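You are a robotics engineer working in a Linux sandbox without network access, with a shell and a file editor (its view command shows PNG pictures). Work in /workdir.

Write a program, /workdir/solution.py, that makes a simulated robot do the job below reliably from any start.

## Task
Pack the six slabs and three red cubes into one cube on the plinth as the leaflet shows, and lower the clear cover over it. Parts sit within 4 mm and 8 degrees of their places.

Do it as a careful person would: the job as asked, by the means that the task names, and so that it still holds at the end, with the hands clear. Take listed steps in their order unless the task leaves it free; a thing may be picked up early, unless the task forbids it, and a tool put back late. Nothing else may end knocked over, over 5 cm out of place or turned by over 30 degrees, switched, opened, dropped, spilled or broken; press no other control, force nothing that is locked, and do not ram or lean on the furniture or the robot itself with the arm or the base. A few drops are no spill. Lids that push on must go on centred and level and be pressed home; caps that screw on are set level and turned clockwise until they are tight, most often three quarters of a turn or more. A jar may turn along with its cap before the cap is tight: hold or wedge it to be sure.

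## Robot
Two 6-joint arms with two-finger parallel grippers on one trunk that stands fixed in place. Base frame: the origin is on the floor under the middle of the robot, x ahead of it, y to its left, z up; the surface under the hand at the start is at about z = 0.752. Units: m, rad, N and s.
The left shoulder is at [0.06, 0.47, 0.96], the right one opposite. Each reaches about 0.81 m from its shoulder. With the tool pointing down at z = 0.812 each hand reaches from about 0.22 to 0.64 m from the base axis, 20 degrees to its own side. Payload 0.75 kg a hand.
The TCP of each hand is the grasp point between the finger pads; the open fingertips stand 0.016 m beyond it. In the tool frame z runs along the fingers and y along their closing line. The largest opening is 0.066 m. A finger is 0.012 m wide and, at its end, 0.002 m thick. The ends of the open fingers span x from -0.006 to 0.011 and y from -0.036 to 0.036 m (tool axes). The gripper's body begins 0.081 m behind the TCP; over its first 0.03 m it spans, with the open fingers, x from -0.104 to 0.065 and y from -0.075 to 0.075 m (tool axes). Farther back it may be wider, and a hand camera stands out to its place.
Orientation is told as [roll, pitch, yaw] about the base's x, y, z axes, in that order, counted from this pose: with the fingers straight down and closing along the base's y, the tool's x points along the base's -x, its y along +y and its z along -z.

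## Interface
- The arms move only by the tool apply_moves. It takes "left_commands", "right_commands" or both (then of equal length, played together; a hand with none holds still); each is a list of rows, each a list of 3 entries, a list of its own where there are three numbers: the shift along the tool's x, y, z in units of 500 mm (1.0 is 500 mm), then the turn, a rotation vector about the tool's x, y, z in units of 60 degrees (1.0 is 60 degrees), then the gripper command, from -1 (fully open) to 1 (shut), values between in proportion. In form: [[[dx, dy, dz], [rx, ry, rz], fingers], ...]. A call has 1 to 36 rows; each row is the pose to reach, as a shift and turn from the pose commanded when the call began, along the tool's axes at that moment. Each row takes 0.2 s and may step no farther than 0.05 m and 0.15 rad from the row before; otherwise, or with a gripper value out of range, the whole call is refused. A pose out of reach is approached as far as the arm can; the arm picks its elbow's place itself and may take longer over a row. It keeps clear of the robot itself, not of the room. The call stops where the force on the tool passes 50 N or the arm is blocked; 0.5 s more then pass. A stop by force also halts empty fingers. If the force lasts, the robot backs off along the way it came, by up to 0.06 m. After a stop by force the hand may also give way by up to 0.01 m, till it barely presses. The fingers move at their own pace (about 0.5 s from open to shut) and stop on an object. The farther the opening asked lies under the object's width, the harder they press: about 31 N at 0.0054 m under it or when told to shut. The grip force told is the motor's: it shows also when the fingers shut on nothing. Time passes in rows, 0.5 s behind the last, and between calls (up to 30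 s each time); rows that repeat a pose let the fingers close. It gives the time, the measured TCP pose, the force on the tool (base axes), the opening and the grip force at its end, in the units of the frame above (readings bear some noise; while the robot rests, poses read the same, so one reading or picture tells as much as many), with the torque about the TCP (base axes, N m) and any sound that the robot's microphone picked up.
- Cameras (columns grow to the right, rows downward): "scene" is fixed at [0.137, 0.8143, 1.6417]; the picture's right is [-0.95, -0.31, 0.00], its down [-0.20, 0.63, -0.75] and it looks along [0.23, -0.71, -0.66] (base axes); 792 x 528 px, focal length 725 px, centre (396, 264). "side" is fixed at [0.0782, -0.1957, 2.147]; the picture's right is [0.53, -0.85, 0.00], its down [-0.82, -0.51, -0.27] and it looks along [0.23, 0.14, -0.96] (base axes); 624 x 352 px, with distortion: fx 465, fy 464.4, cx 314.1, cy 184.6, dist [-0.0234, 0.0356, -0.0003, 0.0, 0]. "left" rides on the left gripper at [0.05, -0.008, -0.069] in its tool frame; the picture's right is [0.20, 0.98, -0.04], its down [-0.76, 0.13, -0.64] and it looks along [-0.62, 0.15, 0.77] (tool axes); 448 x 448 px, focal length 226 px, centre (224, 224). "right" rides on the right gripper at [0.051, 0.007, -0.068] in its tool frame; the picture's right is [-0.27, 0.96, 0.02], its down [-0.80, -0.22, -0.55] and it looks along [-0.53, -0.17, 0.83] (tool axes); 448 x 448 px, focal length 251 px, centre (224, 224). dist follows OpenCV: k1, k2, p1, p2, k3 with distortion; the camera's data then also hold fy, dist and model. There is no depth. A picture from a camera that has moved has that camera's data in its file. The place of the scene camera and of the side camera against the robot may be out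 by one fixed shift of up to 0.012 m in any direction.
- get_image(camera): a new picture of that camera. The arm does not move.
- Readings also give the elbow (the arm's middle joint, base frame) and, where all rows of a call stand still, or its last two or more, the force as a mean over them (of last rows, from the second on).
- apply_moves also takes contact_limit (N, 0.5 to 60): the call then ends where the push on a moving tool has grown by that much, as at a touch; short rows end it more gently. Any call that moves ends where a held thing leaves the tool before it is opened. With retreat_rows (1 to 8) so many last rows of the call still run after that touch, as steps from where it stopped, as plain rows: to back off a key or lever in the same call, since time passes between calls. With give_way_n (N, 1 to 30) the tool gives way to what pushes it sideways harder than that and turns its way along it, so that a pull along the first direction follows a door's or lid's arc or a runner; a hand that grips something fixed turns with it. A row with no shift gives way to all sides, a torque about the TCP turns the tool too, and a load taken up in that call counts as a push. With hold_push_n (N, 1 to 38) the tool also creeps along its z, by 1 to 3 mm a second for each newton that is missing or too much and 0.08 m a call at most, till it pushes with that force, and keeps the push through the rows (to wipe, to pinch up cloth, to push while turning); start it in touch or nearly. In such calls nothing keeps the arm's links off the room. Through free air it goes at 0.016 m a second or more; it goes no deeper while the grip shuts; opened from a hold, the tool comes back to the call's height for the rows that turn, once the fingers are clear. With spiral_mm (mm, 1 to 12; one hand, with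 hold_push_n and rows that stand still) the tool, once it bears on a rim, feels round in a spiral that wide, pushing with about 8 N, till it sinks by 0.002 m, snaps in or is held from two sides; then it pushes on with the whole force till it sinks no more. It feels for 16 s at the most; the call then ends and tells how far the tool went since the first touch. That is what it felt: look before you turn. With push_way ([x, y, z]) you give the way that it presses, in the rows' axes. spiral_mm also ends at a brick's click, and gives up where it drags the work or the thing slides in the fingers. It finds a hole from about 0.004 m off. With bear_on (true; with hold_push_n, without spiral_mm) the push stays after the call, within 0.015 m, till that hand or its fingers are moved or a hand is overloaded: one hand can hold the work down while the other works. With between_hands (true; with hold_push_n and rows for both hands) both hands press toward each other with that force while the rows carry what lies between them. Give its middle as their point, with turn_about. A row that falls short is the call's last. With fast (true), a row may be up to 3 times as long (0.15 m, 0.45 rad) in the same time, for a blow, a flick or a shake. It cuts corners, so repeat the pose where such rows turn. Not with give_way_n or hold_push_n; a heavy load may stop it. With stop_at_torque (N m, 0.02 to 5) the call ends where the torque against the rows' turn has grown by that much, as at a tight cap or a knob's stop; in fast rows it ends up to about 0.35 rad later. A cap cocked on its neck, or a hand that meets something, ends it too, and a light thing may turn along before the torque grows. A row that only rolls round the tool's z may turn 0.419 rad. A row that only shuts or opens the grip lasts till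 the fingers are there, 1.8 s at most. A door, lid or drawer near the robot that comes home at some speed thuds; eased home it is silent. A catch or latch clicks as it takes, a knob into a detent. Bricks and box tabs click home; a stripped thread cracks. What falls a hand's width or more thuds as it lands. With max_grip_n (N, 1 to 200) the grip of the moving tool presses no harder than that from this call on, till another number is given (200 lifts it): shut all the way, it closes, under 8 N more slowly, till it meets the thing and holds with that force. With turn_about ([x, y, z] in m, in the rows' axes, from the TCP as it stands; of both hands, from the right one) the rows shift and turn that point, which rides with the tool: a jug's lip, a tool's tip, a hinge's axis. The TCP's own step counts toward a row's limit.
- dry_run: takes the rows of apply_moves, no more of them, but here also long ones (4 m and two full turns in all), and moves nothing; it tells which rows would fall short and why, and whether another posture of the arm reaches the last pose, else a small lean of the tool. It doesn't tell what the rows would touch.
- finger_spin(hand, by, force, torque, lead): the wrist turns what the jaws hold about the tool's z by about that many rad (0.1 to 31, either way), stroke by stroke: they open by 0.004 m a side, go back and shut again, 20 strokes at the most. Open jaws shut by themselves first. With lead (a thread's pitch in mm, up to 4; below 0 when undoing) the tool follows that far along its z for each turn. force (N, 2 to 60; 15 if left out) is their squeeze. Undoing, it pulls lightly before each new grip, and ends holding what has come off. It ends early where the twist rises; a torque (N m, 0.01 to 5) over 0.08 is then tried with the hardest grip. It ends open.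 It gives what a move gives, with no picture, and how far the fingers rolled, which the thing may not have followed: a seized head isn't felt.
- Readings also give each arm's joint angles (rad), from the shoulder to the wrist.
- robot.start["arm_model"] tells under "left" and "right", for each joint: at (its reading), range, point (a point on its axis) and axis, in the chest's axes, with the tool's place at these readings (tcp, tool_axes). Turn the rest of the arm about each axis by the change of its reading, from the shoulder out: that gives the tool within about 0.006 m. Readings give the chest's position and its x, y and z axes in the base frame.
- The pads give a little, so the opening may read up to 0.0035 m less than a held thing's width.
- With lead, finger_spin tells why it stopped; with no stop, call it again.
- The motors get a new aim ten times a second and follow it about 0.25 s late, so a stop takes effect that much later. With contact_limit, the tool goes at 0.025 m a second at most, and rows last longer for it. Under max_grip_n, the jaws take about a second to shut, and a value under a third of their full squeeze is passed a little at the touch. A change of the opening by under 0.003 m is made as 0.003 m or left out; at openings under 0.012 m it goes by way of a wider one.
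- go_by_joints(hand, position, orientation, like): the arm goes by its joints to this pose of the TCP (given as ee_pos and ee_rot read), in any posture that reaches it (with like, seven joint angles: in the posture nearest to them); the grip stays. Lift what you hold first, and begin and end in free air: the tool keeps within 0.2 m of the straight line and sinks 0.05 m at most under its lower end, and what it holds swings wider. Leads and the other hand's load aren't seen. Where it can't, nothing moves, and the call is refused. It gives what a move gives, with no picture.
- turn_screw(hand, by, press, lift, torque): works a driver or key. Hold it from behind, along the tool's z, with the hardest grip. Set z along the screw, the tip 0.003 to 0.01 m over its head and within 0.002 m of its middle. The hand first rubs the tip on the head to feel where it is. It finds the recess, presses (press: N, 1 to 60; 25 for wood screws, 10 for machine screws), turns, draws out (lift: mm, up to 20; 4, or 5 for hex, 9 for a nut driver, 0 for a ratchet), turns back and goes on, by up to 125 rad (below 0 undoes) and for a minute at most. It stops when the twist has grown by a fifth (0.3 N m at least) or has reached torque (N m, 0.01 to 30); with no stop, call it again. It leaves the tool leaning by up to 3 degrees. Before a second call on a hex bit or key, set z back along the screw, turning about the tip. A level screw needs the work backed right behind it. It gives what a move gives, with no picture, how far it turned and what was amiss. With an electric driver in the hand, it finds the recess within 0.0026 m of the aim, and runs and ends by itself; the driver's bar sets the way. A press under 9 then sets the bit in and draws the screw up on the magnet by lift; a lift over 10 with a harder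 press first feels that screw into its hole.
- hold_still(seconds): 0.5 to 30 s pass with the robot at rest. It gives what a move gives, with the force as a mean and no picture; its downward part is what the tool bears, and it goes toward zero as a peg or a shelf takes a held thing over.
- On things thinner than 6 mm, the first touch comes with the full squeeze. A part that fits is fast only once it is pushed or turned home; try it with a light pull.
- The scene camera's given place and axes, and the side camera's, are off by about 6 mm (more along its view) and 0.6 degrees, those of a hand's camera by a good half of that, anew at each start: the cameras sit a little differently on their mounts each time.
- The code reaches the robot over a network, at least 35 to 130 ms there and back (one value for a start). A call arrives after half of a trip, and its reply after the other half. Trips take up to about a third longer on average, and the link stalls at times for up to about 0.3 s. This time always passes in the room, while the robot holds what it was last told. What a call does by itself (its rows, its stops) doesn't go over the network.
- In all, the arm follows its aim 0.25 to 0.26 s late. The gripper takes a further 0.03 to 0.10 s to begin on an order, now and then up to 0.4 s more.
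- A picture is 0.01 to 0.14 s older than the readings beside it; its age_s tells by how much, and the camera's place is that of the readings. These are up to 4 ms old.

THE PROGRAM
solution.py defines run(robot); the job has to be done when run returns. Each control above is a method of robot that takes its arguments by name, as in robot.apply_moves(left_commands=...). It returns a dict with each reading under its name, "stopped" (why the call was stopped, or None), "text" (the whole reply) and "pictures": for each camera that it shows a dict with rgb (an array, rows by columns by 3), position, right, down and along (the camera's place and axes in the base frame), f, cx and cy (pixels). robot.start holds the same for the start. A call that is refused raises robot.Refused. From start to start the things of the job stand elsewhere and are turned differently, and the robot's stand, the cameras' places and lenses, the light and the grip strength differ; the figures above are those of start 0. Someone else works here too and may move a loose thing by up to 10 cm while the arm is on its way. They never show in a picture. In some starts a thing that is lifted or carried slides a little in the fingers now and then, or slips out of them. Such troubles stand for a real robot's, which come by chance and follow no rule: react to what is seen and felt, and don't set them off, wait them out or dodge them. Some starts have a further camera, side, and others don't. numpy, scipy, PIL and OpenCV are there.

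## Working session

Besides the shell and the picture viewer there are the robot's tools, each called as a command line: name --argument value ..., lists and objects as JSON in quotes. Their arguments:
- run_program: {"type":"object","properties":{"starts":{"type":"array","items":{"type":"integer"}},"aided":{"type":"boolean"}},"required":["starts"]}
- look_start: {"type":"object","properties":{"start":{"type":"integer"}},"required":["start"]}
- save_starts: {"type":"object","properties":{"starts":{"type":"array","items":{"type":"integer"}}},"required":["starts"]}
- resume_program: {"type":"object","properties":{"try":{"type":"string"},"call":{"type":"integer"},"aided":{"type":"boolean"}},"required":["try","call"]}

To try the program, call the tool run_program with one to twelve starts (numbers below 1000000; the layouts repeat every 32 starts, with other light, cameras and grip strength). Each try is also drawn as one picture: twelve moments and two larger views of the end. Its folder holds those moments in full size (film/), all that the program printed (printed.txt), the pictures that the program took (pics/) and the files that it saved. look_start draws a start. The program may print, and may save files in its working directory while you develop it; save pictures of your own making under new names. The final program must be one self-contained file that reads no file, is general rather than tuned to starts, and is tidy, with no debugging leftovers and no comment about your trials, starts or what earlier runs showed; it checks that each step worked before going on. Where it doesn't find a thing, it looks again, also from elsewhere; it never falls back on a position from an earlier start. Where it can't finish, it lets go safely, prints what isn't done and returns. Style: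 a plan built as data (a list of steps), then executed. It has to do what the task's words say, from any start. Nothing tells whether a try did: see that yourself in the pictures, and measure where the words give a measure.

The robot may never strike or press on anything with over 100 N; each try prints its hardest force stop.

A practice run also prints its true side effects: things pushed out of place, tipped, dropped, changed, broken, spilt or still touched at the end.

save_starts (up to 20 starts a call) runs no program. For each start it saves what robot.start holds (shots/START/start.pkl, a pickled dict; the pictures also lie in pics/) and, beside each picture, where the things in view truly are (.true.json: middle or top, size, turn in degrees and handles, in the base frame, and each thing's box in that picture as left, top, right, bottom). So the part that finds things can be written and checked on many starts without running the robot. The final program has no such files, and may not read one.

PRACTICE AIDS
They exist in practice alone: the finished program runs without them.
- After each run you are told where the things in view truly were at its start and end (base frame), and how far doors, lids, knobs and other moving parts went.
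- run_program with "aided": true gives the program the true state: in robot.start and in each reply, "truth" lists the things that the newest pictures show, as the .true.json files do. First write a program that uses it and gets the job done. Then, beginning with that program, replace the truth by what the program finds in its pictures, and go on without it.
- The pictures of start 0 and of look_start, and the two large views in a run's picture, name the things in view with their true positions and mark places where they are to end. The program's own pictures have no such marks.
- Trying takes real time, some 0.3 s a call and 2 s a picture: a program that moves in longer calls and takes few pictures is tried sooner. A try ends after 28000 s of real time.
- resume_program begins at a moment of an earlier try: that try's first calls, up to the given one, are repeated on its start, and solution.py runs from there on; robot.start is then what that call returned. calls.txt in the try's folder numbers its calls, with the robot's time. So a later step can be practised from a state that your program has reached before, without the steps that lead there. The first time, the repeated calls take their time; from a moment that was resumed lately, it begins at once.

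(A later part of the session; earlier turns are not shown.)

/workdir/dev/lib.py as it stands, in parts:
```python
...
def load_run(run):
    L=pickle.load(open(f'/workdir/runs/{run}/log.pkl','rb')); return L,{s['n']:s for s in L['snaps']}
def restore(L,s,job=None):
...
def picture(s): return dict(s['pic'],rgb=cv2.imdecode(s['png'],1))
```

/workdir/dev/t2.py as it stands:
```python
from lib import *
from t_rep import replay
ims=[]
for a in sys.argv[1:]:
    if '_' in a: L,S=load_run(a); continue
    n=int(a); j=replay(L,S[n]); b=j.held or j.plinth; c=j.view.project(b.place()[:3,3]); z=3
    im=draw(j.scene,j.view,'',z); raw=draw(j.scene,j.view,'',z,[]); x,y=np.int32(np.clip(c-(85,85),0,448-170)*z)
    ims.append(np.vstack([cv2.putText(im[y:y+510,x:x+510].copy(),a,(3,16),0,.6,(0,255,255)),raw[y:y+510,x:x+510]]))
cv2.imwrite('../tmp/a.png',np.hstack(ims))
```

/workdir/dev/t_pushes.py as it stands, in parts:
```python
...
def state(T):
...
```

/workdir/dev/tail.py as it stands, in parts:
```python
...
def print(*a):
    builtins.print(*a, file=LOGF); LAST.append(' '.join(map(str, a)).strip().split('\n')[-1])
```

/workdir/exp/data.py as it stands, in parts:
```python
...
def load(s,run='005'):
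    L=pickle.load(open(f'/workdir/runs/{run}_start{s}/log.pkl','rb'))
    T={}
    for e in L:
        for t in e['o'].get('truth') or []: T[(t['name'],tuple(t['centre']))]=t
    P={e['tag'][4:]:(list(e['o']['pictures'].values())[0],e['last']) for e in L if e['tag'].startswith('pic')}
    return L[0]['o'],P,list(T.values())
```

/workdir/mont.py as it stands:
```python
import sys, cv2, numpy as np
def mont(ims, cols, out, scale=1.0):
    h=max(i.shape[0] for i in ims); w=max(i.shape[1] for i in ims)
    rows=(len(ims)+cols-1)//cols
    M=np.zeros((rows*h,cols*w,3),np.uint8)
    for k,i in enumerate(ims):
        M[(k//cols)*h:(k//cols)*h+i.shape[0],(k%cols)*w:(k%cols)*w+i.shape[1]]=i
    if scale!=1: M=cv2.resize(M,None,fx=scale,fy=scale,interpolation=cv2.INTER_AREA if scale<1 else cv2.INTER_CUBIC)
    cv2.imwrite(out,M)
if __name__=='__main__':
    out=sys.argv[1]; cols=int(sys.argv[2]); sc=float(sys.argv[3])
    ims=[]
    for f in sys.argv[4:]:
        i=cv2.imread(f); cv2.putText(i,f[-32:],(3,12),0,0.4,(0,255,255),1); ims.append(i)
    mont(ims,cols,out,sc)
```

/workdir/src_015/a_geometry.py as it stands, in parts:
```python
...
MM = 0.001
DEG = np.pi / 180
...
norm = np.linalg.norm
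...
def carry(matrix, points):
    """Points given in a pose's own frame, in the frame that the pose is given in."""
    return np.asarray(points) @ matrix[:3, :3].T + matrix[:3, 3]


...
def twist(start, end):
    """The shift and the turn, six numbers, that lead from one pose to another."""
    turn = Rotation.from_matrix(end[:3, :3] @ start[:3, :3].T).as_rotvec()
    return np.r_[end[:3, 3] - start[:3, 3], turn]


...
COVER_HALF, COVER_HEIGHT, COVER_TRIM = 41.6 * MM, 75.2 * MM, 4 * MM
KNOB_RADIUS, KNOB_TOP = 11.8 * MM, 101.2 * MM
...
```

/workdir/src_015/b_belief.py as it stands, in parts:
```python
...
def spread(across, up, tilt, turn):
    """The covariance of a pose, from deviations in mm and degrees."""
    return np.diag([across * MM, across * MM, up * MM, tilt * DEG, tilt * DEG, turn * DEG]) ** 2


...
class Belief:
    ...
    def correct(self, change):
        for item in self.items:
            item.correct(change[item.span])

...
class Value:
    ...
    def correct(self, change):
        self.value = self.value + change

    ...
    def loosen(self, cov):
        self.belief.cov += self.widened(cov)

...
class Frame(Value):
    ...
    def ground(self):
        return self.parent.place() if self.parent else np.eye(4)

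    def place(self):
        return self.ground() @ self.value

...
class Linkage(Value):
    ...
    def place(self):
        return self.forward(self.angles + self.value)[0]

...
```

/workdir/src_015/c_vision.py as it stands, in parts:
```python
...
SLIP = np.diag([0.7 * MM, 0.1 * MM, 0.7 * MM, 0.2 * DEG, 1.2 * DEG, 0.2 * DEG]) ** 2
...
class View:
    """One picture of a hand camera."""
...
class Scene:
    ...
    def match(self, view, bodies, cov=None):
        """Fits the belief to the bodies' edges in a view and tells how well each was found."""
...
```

```bash
cd /workdir/dev && cat > t3.py <<'EOF'
import pickle,numpy as np,itertools
np.set_printoptions(suppress=True,precision=0,linewidth=200)
R=pickle.load(open('../tmp/slip.pkl','rb')); C=[list(g) for _,g in itertools.groupby(R,key=lambda r:(r['run'],r['n0']))]
f=lambda v:' '.join('%.0f'%x for x in v)
for c in C:
    c=c[:11]
    if sum(r['slip'][2]>3.2 for r in c)>1 or sum(abs(r['dp'][4])>2.5 for r in c)>1:
        print(c[0]['run'][2:].replace('_start','s'),c[0]['n0'],c[0]['kind'],'| z',f(r['slip'][2] for r in c),'| bel',f(r['dp'][2] for r in c),'| pitch',f(r['dp'][4] for r in c),'| tt',f(r['tt'] for r in c))
EOF
python3 t3.py
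```

```text
3s13 39 red | z -2 0 0 0 -2 -2 -1 -1 -2 -1 -4 | bel 0 0 0 -0 -0 -1 -1 -1 -1 -1 -1 | pitch 1 1 1 1 1 -11 -13 -13 -14 -15 -15 | tt 1 1 1 1 1 1 1 1 1 1 14
3s13 73 red | z -2 1 1 1 1 -22 -24 -23 -23 -23 -24 | bel 1 1 1 1 1 0 -0 0 0 0 0 | pitch 1 1 1 1 1 -0 -2 -2 -3 -3 -4 | tt 0 1 1 1 1 1 1 1 1 1 1
3s15 130 blue | z 1 1 1 1 1 1 1 1 1 | bel 0 1 1 1 1 1 1 1 0 | pitch 1 1 1 1 1 1 1 3 3 | tt 0 1 1 1 1 1 1 1 1
3s15 146 red | z 1 2 2 2 1 1 | bel 0 1 0 0 1 1 | pitch 2 3 3 3 3 3 | tt 1 2 2 2 2 2
3s3 83 red | z 1 1 1 1 2 1 0 0 0 2 1 | bel 0 0 0 -0 -0 -0 -1 -2 -2 2 2 | pitch 1 1 -1 -1 -2 -2 -3 -4 -4 -4 -4 | tt 1 1 1 1 1 1 1 1 1 3 3
3s4 27 cream | z 1 2 2 2 1 2 0 1 0 | bel -3 -1 -1 -0 -0 -0 -0 -0 -0 | pitch -8 -4 -4 -0 0 -0 -0 0 -0 | tt 1 8 8 8 8 8 8 0 1
3s4 149 green | z 3 2 3 3 2 3 2 2 2 2 2 | bel 1 1 1 1 1 1 2 2 2 2 2 | pitch -3 -3 -3 -3 -3 -4 -4 -4 -4 -4 -4 | tt 2 1 1 1 2 2 2 2 2 2 2
3s7 144 blue | z 2 1 1 1 1 1 1 1 1 1 | bel 1 1 1 1 1 1 1 1 1 1 | pitch 1 1 1 1 2 2 4 4 1 1 | tt 0 1 1 1 1 1 2 2 2 2
4s32 29 cream | z 6 5 5 4 5 | bel 4 5 5 5 5 | pitch 0 0 0 0 0 | tt 1 1 1 1 1
4s32 41 red | z -1 -0 1 1 0 -0 -0 -0 0 -0 | bel 1 1 0 1 1 1 2 1 1 0 | pitch 2 2 1 2 3 3 3 3 4 2 | tt 1 1 1 1 1 0 0 1 1 3
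4s32 69 green | z 1 2 1 1 1 1 1 1 0 1 0 | bel 1 1 1 1 1 1 1 1 -2 -2 -3 | pitch 0 1 0 0 0 0 0 0 -5 -5 -5 | tt 1 0 0 0 0 1 1 0 0 0 1
4s32 133 green | z 6 6 6 6 6 6 | bel 6 7 7 6 6 6 | pitch 2 2 2 3 3 2 | tt 3 0 0 0 0 1
4s34 38 red | z 2 0 0 0 0 1 -0 0 1 0 -0 | bel -0 -0 -0 0 -0 3 4 4 4 4 4 | pitch 1 1 -1 -2 -4 -6 -7 -7 -8 -8 -8 | tt 1 1 1 1 1 1 1 2 2 8 8
4s34 108 blue | z 0 1 1 1 1 1 -0 -0 -0 | bel 0 0 -0 -0 0 0 0 0 0 | pitch 1 1 -0 -1 -2 -2 -2 -3 -3 | tt 1 1 1 0 0 0 0 1 2
4s34 134 green | z -0 0 0 -0 -0 -1 -0 -1 -1 | bel -0 -0 -0 -0 -0 -1 -1 -1 -1 | pitch -1 -1 -1 -1 -1 -3 -3 -3 -3 | tt 0 1 1 0 0 1 1 1 1
4s37 65 red | z -0 -1 -2 -1 0 -0 -0 -0 0 -0 -1 | bel -1 -1 -1 -1 -0 -0 -0 -0 -0 -0 -0 | pitch 4 4 5 5 1 1 1 1 0 0 0 | tt 4 1 1 2 1 1 1 2 1 3 4
4s37 160 blue | z 1 -0 -0 0 -0 1 | bel 15 15 17 17 16 16 | pitch 0 5 -19 -20 -19 -19 | tt 0 0 1 20 20 19
4s37 234 cover | z 0 0 0 -0 -0 | bel -0 -0 -0 2 2 | pitch -0 -0 -0 -3 -4 | tt 0 0 0 0 0
4s38 37 red | z 2 1 1 1 1 1 1 1 2 1 | bel -0 -0 -1 -1 -1 -0 0 0 0 0 | pitch 1 1 -1 -1 -1 -2 -3 -4 -4 -3 | tt 2 1 1 1 2 1 1 1 2 4
4s38 83 blue | z 7 8 | bel 5 5 | pitch 1 1 | tt 2 1
4s39 89 green | z 2 1 2 1 1 1 0 0 | bel 0 0 0 0 0 -1 -1 -1 | pitch 0 0 1 1 2 3 3 3 | tt 1 0 0 0 0 1 2 2
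4s41 102 green | z 1 2 1 1 1 1 1 1 1 | bel 0 0 0 0 -0 -1 -1 -1 -1 | pitch -0 -0 -0 -1 -1 -3 -3 -3 -3 | tt 0 1 0 0 0 1 1 1 1
4s44 55 red | z 1 0 2 2 1 2 2 2 2 1 1 | bel -0 -0 -1 1 1 1 1 1 1 -2 -2 | pitch 2 2 -0 1 1 1 1 1 1 -4 -5 | tt 2 1 1 1 1 1 1 1 1 1 1
4s44 84 red | z 1 1 1 2 1 1 1 1 1 1 1 | bel -0 -0 -1 -1 -0 -0 1 1 1 1 2 | pitch 2 -0 -0 -1 -1 -1 -3 -3 -3 -3 -3 | tt 2 1 1 1 2 2 2 1 1 1 4
4s44 134 blue | z 1 2 2 1 0 0 0 -0 0 1 | bel -0 -0 -1 -1 -1 -1 -1 -0 -0 -0 | pitch 1 1 -1 -1 -2 -2 -2 -3 -3 -3 | tt 0 1 1 0 1 1 1 1 1 2
4s44 151 cream | z 5 4 4 | bel 3 3 3 | pitch 1 1 1 | tt 3 2 1
4s44 174 blue | z 2 2 2 3 2 2 2 2 | bel 0 0 1 1 1 1 1 1 | pitch -2 -2 -3 -3 -3 -3 -3 -3 | tt 2 1 1 1 1 1 1 1
4s44 260 cover | z 1 1 1 | bel 2 2 2 | pitch 4 4 5 | tt 0 0 0
4s45 111 green | z -0 0 -0 -0 0 0 0 -0 -0 -0 -0 | bel -0 -0 -0 0 0 -1 -0 -0 -0 0 0 | pitch 2 1 1 0 0 -2 -2 -3 -3 -0 0 | tt 1 1 0 0 0 0 1 1 1 1 1
5s33 181 cover | z -1 -1 0 0 0 1 1 -0 0 0 0 | bel 1 2 2 2 2 2 2 2 2 2 1 | pitch 3 3 3 3 3 3 3 3 3 3 3 | tt 1 3 3 4 4 4 4 4 4 4 3
5s35 47 red | z 2 1 1 2 2 1 | bel 1 1 0 -0 0 4 | pitch 2 2 -0 -1 -5 -6 | tt 2 1 1 1 2 4
5s35 91 blue | z 6 7 7 7 7 7 6 7 | bel 6 6 6 6 6 6 6 7 | pitch 2 2 0 -1 -1 -2 -2 -2 | tt 2 1 1 1 1 1 1 2
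5s35 118 green | z 3 3 | bel 2 2 | pitch -3 -3 | tt 2 0
5s35 144 blue | z 3 3 3 3 3 3 | bel 3 3 2 2 2 2 | pitch 5 5 5 5 5 5 | tt 5 1 1 1 1 0
5s36 81 blue | z 2 1 2 2 1 1 1 0 1 | bel -0 -0 -1 -1 -0 -0 0 0 0 | pitch 1 1 -1 -1 -2 -3 -3 -3 -3 | tt 0 0 1 1 1 1 1 3 3
5s36 109 green | z 1 1 1 2 1 1 0 0 1 1 | bel -1 -1 -1 -0 -0 -0 -0 -1 -2 -3 | pitch -0 -1 -0 -1 -1 -1 -1 -4 -3 -3 | tt 1 1 1 1 1 1 1 1 2 2
5s42 25 cream | z 2 2 1 1 1 1 0 2 2 2 2 | bel -5 -1 -1 -1 -1 -1 -1 -1 -1 -1 -1 | pitch -13 -6 -5 -5 -4 -4 -4 -5 -5 -5 -5 | tt 0 12 12 5 5 5 5 4 4 2 2
5s42 42 cream | z 2 1 1 1 1 1 1 0 10 11 | bel -5 -1 -1 -1 -1 -1 -1 -1 8 8 | pitch -11 -5 -4 -4 -4 -4 -4 -4 -3 -3 | tt 1 12 12 6 6 6 6 6 2 1
5s42 69 red | z 6 6 5 4 5 5 4 4 3 5 5 | bel 4 4 3 6 6 6 4 1 0 1 2 | pitch 2 2 0 -3 -4 -5 -9 -13 -14 -1 -1 | tt 3 2 2 0 0 1 5 5 5 13 1
5s42 87 red | z 3 3 1 2 2 2 2 2 2 2 1 | bel 1 1 1 2 2 2 2 2 2 1 -6 | pitch 2 3 1 -1 -2 -2 -2 -2 -2 -4 -12 | tt 2 1 1 0 0 0 0 0 0 2 4
5s42 140 red | z 1 2 1 2 2 1 2 2 2 2 1 | bel -0 -0 -0 -0 3 3 3 4 4 4 4 | pitch -2 -2 -2 -2 -4 -4 -5 -5 -5 -5 -5 | tt 1 2 2 2 2 2 2 4 4 4 5
5s42 249 red | z 1 -1 -0 -0 -0 | bel -0 -0 -0 -1 -0 | pitch 3 3 1 -0 -0 | tt 1 2 2 2 2
5s46 40 red | z 2 4 4 3 4 4 | bel 2 3 3 3 3 2 | pitch -0 -0 -0 -2 -3 -5 | tt 2 1 1 1 1 2
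5s46 77 blue | z 3 5 4 3 3 4 | bel 2 3 3 3 3 3 | pitch -0 -0 -1 -2 -2 -2 | tt 0 0 0 1 1 1
5s46 104 green | z 0 0 0 -0 -0 -0 1 | bel -0 -0 -1 -0 -0 -1 -1 | pitch 0 -0 0 -0 -0 -3 -3 | tt 1 1 0 0 0 1 1
5s46 118 blue | z 8 7 8 8 8 7 | bel 8 7 7 7 7 7 | pitch -0 -1 -1 -2 -2 -2 | tt 1 1 1 1 1 1
5s66 40 red | z 3 2 1 2 2 1 2 2 1 2 | bel 0 0 -0 -0 -1 -1 -2 -2 -2 1 | pitch 1 1 -0 -1 -2 -3 -4 -4 -5 -2 | tt 1 1 1 0 0 1 1 1 1 5
5s69 48 red | z 1 0 1 0 0 1 0 1 1 -0 | bel -0 -1 -1 -1 -1 -1 -1 -0 0 0 | pitch 0 0 -1 -2 -2 -2 -2 -3 -3 -3 | tt 1 0 0 1 1 1 1 1 1 3
5s71 47 red | z 2 2 -0 1 0 -0 1 1 -0 -0 -0 | bel -0 -0 -0 -3 -2 -1 -1 -1 -3 -3 -3 | pitch 2 2 2 -0 -0 -0 -0 -0 -8 -10 -10 | tt 3 1 1 1 1 2 0 1 1 1 0
5s71 101 blue | z 2 2 2 2 1 1 1 1 | bel -0 -0 -0 -0 -0 -0 0 0 | pitch -0 -0 -0 -1 -2 -3 -3 -3 | tt 1 0 0 1 1 1 1 2
5s71 129 green | z 2 2 1 1 1 1 1 0 -0 -0 | bel -1 -1 -0 3 -1 4 4 0 0 0 | pitch -1 -1 -1 -3 -4 -4 -4 -1 -1 -1 | tt 1 1 1 1 2 2 2 3 3 3
5s71 176 green | z 2 1 1 0 1 1 1 1 1 1 | bel -0 -0 0 0 0 0 0 0 -0 -1 | pitch -0 -0 -0 -1 -1 -2 -2 -2 -3 -4 | tt 0 0 0 1 1 1 1 1 1 1
5s76 63 green | z 3 2 2 2 3 3 3 3 2 2 3 | bel 1 2 2 2 2 2 2 2 2 2 2 | pitch 2 3 3 3 3 3 3 4 4 3 3 | tt 3 0 0 1 1 1 1 1 1 1 1
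5s76 95 cream | z 5 5 6 6 6 7 6 6 | bel 2 3 3 3 3 3 4 4 | pitch -5 -6 -6 -7 -7 -7 -7 -7 | tt 1 4 5 5 5 4 4 4
5s76 112 green | z 1 1 1 4 4 2 2 2 2 2 2 | bel 1 1 1 1 1 1 0 0 1 1 1 | pitch -0 -0 -0 -0 -0 0 0 0 0 0 0 | tt 1 1 0 0 0 1 1 1 1 1 1
5s77 40 red | z -2 -0 1 1 1 0 0 -0 0 -0 -1 | bel 0 1 1 1 1 1 1 -4 -4 -5 -0 | pitch 1 1 1 1 1 1 -0 -18 -19 -19 -21 | tt 0 1 1 1 1 1 1 1 1 1 18
5s77 72 red | z -1 0 -0 -1 0 0 -0 -2 -1 -0 -0 | bel 0 0 0 0 -3 -3 -2 2 2 2 2 | pitch 1 2 1 2 -11 -9 -8 -8 -8 -8 -8 | tt 2 1 2 2 1 1 1 8 9 9 9
```

```bash
cd /workdir/dev && cat > t_fit.py <<'EOF'
from lib import *
# candidates for the held pose from the first two looks of each carry
R=pickle.load(open('../tmp/slip.pkl','rb')); C=[list(g) for _,g in itertools.groupby(R,key=lambda r:(r['run'],r['n0']))]
part=int(sys.argv[1]); out=[]; last=None
runs=sorted({c[0]['run'] for c in C})[part::2]
for c in C:
    run,n0=c[0]['run'],c[0]['n0']
    if run not in runs or len(c)<3: continue
    if run!=last: L,S=load_run(run); last=run; j=None
    j=restore(L,S[n0],j); b=j.held; v1=View(picture(S[n0]),j.arm); anchor=b.value.copy()
    b.loosen(spread(1,.7,2,2)*-1+np.diag([.5*MM,1*MM,.5*MM,2*DEG,.4*DEG,2*DEG])**2*(1 if b.kind!='cover' else np.diag([1,1,1,.1,1,.3])))
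    before=j.belief.state(); j=restore(L,S[n0+1],j); v2=View(picture(S[n0+1]),j.arm)
    tools=[restore(L,S[r['n']],j).arm.tool.place() for r in c[:5]]; j=restore(L,S[n0],j); j.belief.restore(before)
    off=(KNOB_TOP/2-COVER_HEIGHT/2)*j.scene.size.value[0]*Z*(b.kind=='cover'); slip=np.median([r['slip'] for r in c[1:5]],0); res=[]
    for slide,amount in ((0,0),(0,2.5),(3,2),(6,2),(9,2),(12,2)):
        b.correct(np.r_[-slide*MM*b.ground()[2,:3],0,0,0]); b.loosen(amount**2*SLIP)
        f=[j.scene.match(v,[b])[0].found for v in (v1,v2,v1)]
        tl=[np.degrees(np.arccos(min(1,abs((T@b.value)[2,:3]).max())))-r['tt'] for T,r in zip(tools,c)]
        res.append(dict(f=f,dp=twist(anchor,b.value)*(1e3,1e3,1e3,57.3,57.3,57.3),err=(carry(b.value,off)-carry(anchor,off))*1e3-slip,tilt=np.sqrt(np.mean(np.square(tl)))))
        j.belief.restore(before)
    out.append(dict(run=run,n0=n0,kind=b.kind,slip=slip,res=res,old=c[2]))
pickle.dump(out,open(f'../tmp/fit{part}.pkl','wb'))
EOF
export OPENBLAS_NUM_THREADS=1; time (python3 t_fit.py 0 & python3 t_fit.py 1; wait)
cat > t3.py <<'EOF'
import pickle,numpy as np
np.set_printoptions(suppress=True,precision=1,linewidth=200)
F=sum((pickle.load(open(f'../tmp/fit{i}.pkl','rb')) for i in (0,1)),[]); print(len(F))
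m=lambda r:np.mean(r['f'][1:])
for c in F:
    r0=c['res'][0]; b=max(c['res'][1:],key=m); real=c['slip'][2]>2.7
    if real or m(b)-m(r0)>.04 or m(r0)<.75:
        print(c['run'][2:].replace('_start','s'),c['n0'],c['kind'],'REAL %.1f'%c['slip'][2] if real else '',*['| %.2f dz %.0f p %.0f err %s t %.1f'%(m(r),r['dp'][2],r['dp'][4],r['err'][[0,2]],r['tilt']) for r in (r0,b)])
EOF
python3 t3.py
```

```text
282
3s15 146 red  | 0.89 dz -0 p 1 err [-0.  -1.5] t 0.4 | 1.00 dz 1 p 3 err [-0.6 -0.7] t 1.6
3s4 149 green REAL 2.9 | 0.69 dz 1 p -1 err [ 0.4 -1.9] t 1.8 | 0.97 dz 1 p -3 err [ 0.1 -1.7] t 1.1
4s32 29 cream REAL 5.1 | 0.74 dz 3 p -0 err [-1.4 -1.6] t 1.1 | 1.00 dz 5 p 0 err [-1.6 -0.2] t 0.7
4s32 133 green REAL 6.2 | 0.31 dz 1 p 0 err [ 1.6 -5.2] t 2.5 | 0.99 dz 7 p 2 err [0.2 0.5] t 0.4
4s37 110 blue  | 0.93 dz -1 p 1 err [-0.5 -0.5] t 0.3 | 0.98 dz -0 p 1 err [-0.5 -0.1] t 0.8
4s37 160 blue  | 0.73 dz -1 p 1 err [-0.  -0.4] t 0.8 | 0.73 dz -0 p 1 err [-0.2  0.1] t 1.2
4s44 151 cream REAL 4.2 | 0.95 dz 2 p 1 err [-0.9 -1.7] t 1.4 | 0.99 dz 3 p 1 err [-1.  -1.1] t 1.3
4s44 174 blue  | 0.87 dz 0 p -1 err [ 1.1 -1.4] t 0.7 | 0.99 dz 1 p -2 err [ 0.8 -1.1] t 0.3
4s44 260 cover  | 0.79 dz 0 p 0 err [-2.8 -0.8] t 0.5 | 0.85 dz 1 p 5 err [-0.9 -0.4] t 5.9
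5s33 181 cover  | 0.75 dz -0 p -0 err [-0.2 -0.3] t 0.5 | 0.82 dz 2 p 3 err [1.1 1.2] t 3.2
5s33 227 cover  | 0.69 dz 0 p -0 err [ 1.  -0.3] t 0.1 | 0.82 dz 0 p 2 err [ 1.6 -0.2] t 1.7
5s46 40 red REAL 3.5 | 1.00 dz 2 p -0 err [-0.4 -1.3] t 0.7 | 1.00 dz 3 p -0 err [-0.8 -0.6] t 0.8
5s46 77 blue REAL 3.8 | 1.00 dz 2 p -0 err [-0.1 -1.7] t 0.3 | 1.00 dz 3 p -0 err [-0.4 -0.7] t 0.4
5s46 118 blue REAL 7.8 | 0.51 dz 1 p -0 err [ 1.8 -7.2] t 0.5 | 1.00 dz 7 p -1 err [ 0.9 -0.5] t 0.4
5s71 164 cream  | 0.93 dz -0 p -0 err [ 1.2 -1.8] t 0.2 | 0.97 dz -0 p 1 err [ 1.1 -1.8] t 0.7
5s76 50 red REAL 2.8 | 0.99 dz 1 p -1 err [ 0.4 -2.2] t 1.3 | 0.99 dz 2 p -1 err [-0.1 -1.1] t 1.2
5s76 63 green  | 0.60 dz 1 p 1 err [ 0.3 -1.2] t 1.5 | 1.00 dz 5 p -6 err [-5.3  2.8] t 7.3
5s76 95 cream REAL 5.8 | 0.61 dz 2 p 0 err [ 0.4 -4.1] t 1.3 | 0.96 dz 3 p -6 err [ 0.7 -2.7] t 4.4
5s35 91 blue REAL 6.9 | 0.55 dz 1 p 1 err [ 1.3 -6.2] t 0.6 | 0.99 dz 6 p 2 err [-0.5 -0.8] t 0.7
5s35 128 green  | 0.91 dz 0 p 0 err [ 0.3 -0.7] t 0.5 | 0.97 dz 1 p 1 err [ 0.2 -0.4] t 0.3
5s35 144 blue REAL 3.2 | 0.52 dz 1 p 0 err [-0.2 -2.7] t 4.3 | 0.98 dz 3 p 5 err [-0.7 -0.4] t 0.7
5s35 222 cover  | 0.76 dz 0 p 0 err [-0.3 -1. ] t 0.4 | 0.93 dz 0 p 1 err [ 0.3 -0.8] t 1.4
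5s42 69 red REAL 4.9 | 0.68 dz 1 p 1 err [ 0.7 -4. ] t 0.5 | 0.95 dz 4 p 2 err [-0.4 -1.2] t 1.6
5s42 249 red  | 0.93 dz -0 p -1 err [-0.9 -0. ] t 0.8 | 0.97 dz -1 p -1 err [-0.6 -0.5] t 1.1
real	2m14.261s
user	4m1.126s
sys	0m1.393s
```

```bash
cd /workdir/dev && cat > t3.py <<'EOF'
import pickle,numpy as np
np.set_printoptions(suppress=True,precision=1,linewidth=200)
F=sum((pickle.load(open(f'../tmp/fit{i}.pkl','rb')) for i in (0,1)),[])
m=lambda r:np.mean(r['f'][1:])
E={}
for c in F:
    sc=[m(r)-.07*(i>0)-.012*np.linalg.norm(r['dp'][[0,4]]) for i,r in enumerate(c['res'])]; b=c['res'][np.argmax(sc)]
    E.setdefault(c['kind'],[]).append(np.r_[b['err'],b['tilt'],m(b)*100,np.argmax(sc)>0])
    if b['tilt']>1.8 or abs(b['err'][0])>1.8 or abs(b['err'][2]+1)>2 or (c['run'],c['n0'])==('015_start76',63):
        print(c['run'][2:].replace('_start','s'),c['n0'],c['kind'],c['slip'],np.argmax(sc),*['\n    %.2f dz %.0f p %.0f err %s t %.1f'%(m(r),r['dp'][2],r['dp'][4],r['err'][[0,2]],r['tilt']) for r in (c['res'] if np.argmax(sc) else [b])])
for k,v in E.items(): v=np.array(v); print(k,len(v),'med',np.median(v,0),'p90',np.percentile(abs(v),90,0),'max',abs(v).max(0),'min found',v[:,4].min(),'slips',v[:,5].sum())
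EOF
python3 t3.py; OPENBLAS_NUM_THREADS=1 python3 t2.py 015_start76 95 96 015_start33 181
```

```text
3s4 234 cover [-0.3  0.2 -1.1] 0 
    0.95 dz 0 p 0 err [-0.5  1.5] t 0.6
4s37 65 red [ 1.3 -1.2 -0.9] 0 
    1.00 dz -1 p 1 err [-0.3 -0.6] t 2.4
4s44 260 cover [3.1 0.7 1.1] 0 
    0.79 dz 0 p 0 err [-2.8 -0.8] t 0.5
5s36 201 cover [-4.1 -0.7  0.2] 0 
    0.96 dz 0 p -0 err [ 3.9 -0.1] t 0.4
5s76 63 green [1.4 1.  2.3] 1 
    0.60 dz 1 p 1 err [ 0.3 -1.2] t 1.5 
    0.99 dz 2 p 3 err [0. 0.] t 0.5 
    0.67 dz 4 p -1 err [-2.8  1.7] t 3.4 
    0.89 dz 4 p -2 err [-3.  2.] t 3.4 
    1.00 dz 5 p -6 err [-5.3  2.8] t 7.3 
    1.00 dz 6 p -6 err [-5.6  3.3] t 7.2
5s76 95 cream [-0.6  0.4  5.8] 2 
    0.61 dz 2 p 0 err [ 0.4 -4.1] t 1.3 
    0.96 dz 3 p -6 err [ 0.7 -2.8] t 4.5 
    0.96 dz 3 p -6 err [ 0.7 -2.7] t 4.4 
    0.96 dz 3 p -6 err [ 0.6 -2.6] t 4.6 
    0.87 dz 4 p -0 err [-0.4 -1.5] t 0.5 
    0.87 dz 4 p -0 err [-0.4 -1.5] t 0.6
5s76 112 green [ 3.7 -1.5  2.2] 0 
    0.97 dz 1 p -0 err [-3.7 -1.7] t 0.4
4s45 36 red [-4.  -0.6 -0.5] 0 
    1.00 dz 0 p 0 err [3.7 0.9] t 0.9
5s77 166 blue [  2.4   0.2 -11.9] 0 
    0.99 dz 0 p 0 err [-2.8 12.1] t 0.8
cream 49 med [-0.3 -0.1 -1.2  0.6 98.5  0. ] p90 [ 1.3  0.6  1.8  0.9 99.9  0. ] max [  1.7   1.    2.7   4.4 100.    1. ] min found 89.15434108216772 slips 2.0
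red 86 med [-0.2 -0.  -0.9  0.6 99.8  0. ] p90 [ 1.   0.9  1.7  1.2 99.9  0. ] max [  3.7   1.5   2.4   2.4 100.    1. ] min found 90.35515646989178 slips 2.0
green 55 med [ 0.   0.  -0.9  0.5 98.3  0. ] p90 [ 0.7  0.9  1.6  0.7 99.5  0. ] max [ 3.7  1.2  2.3  1.1 99.8  1. ] min found 80.5940781982197 slips 3.0
blue 50 med [-0.2  0.1 -0.8  0.4 99.6  0. ] p90 [  0.9   0.9   1.9   0.7 100.    0. ] max [  2.8   1.4  12.1   1.3 100.    1. ] min found 72.6873495491706 slips 4.0
cover 42 med [-0.  -0.2 -0.3  0.5 91.6  0. ] p90 [ 1.2  0.9  0.9  1.1 96.8  0. ] max [  3.9   1.3   1.5   1.7 100.    1. ] min found 75.29840491494187 slips 2.0
```

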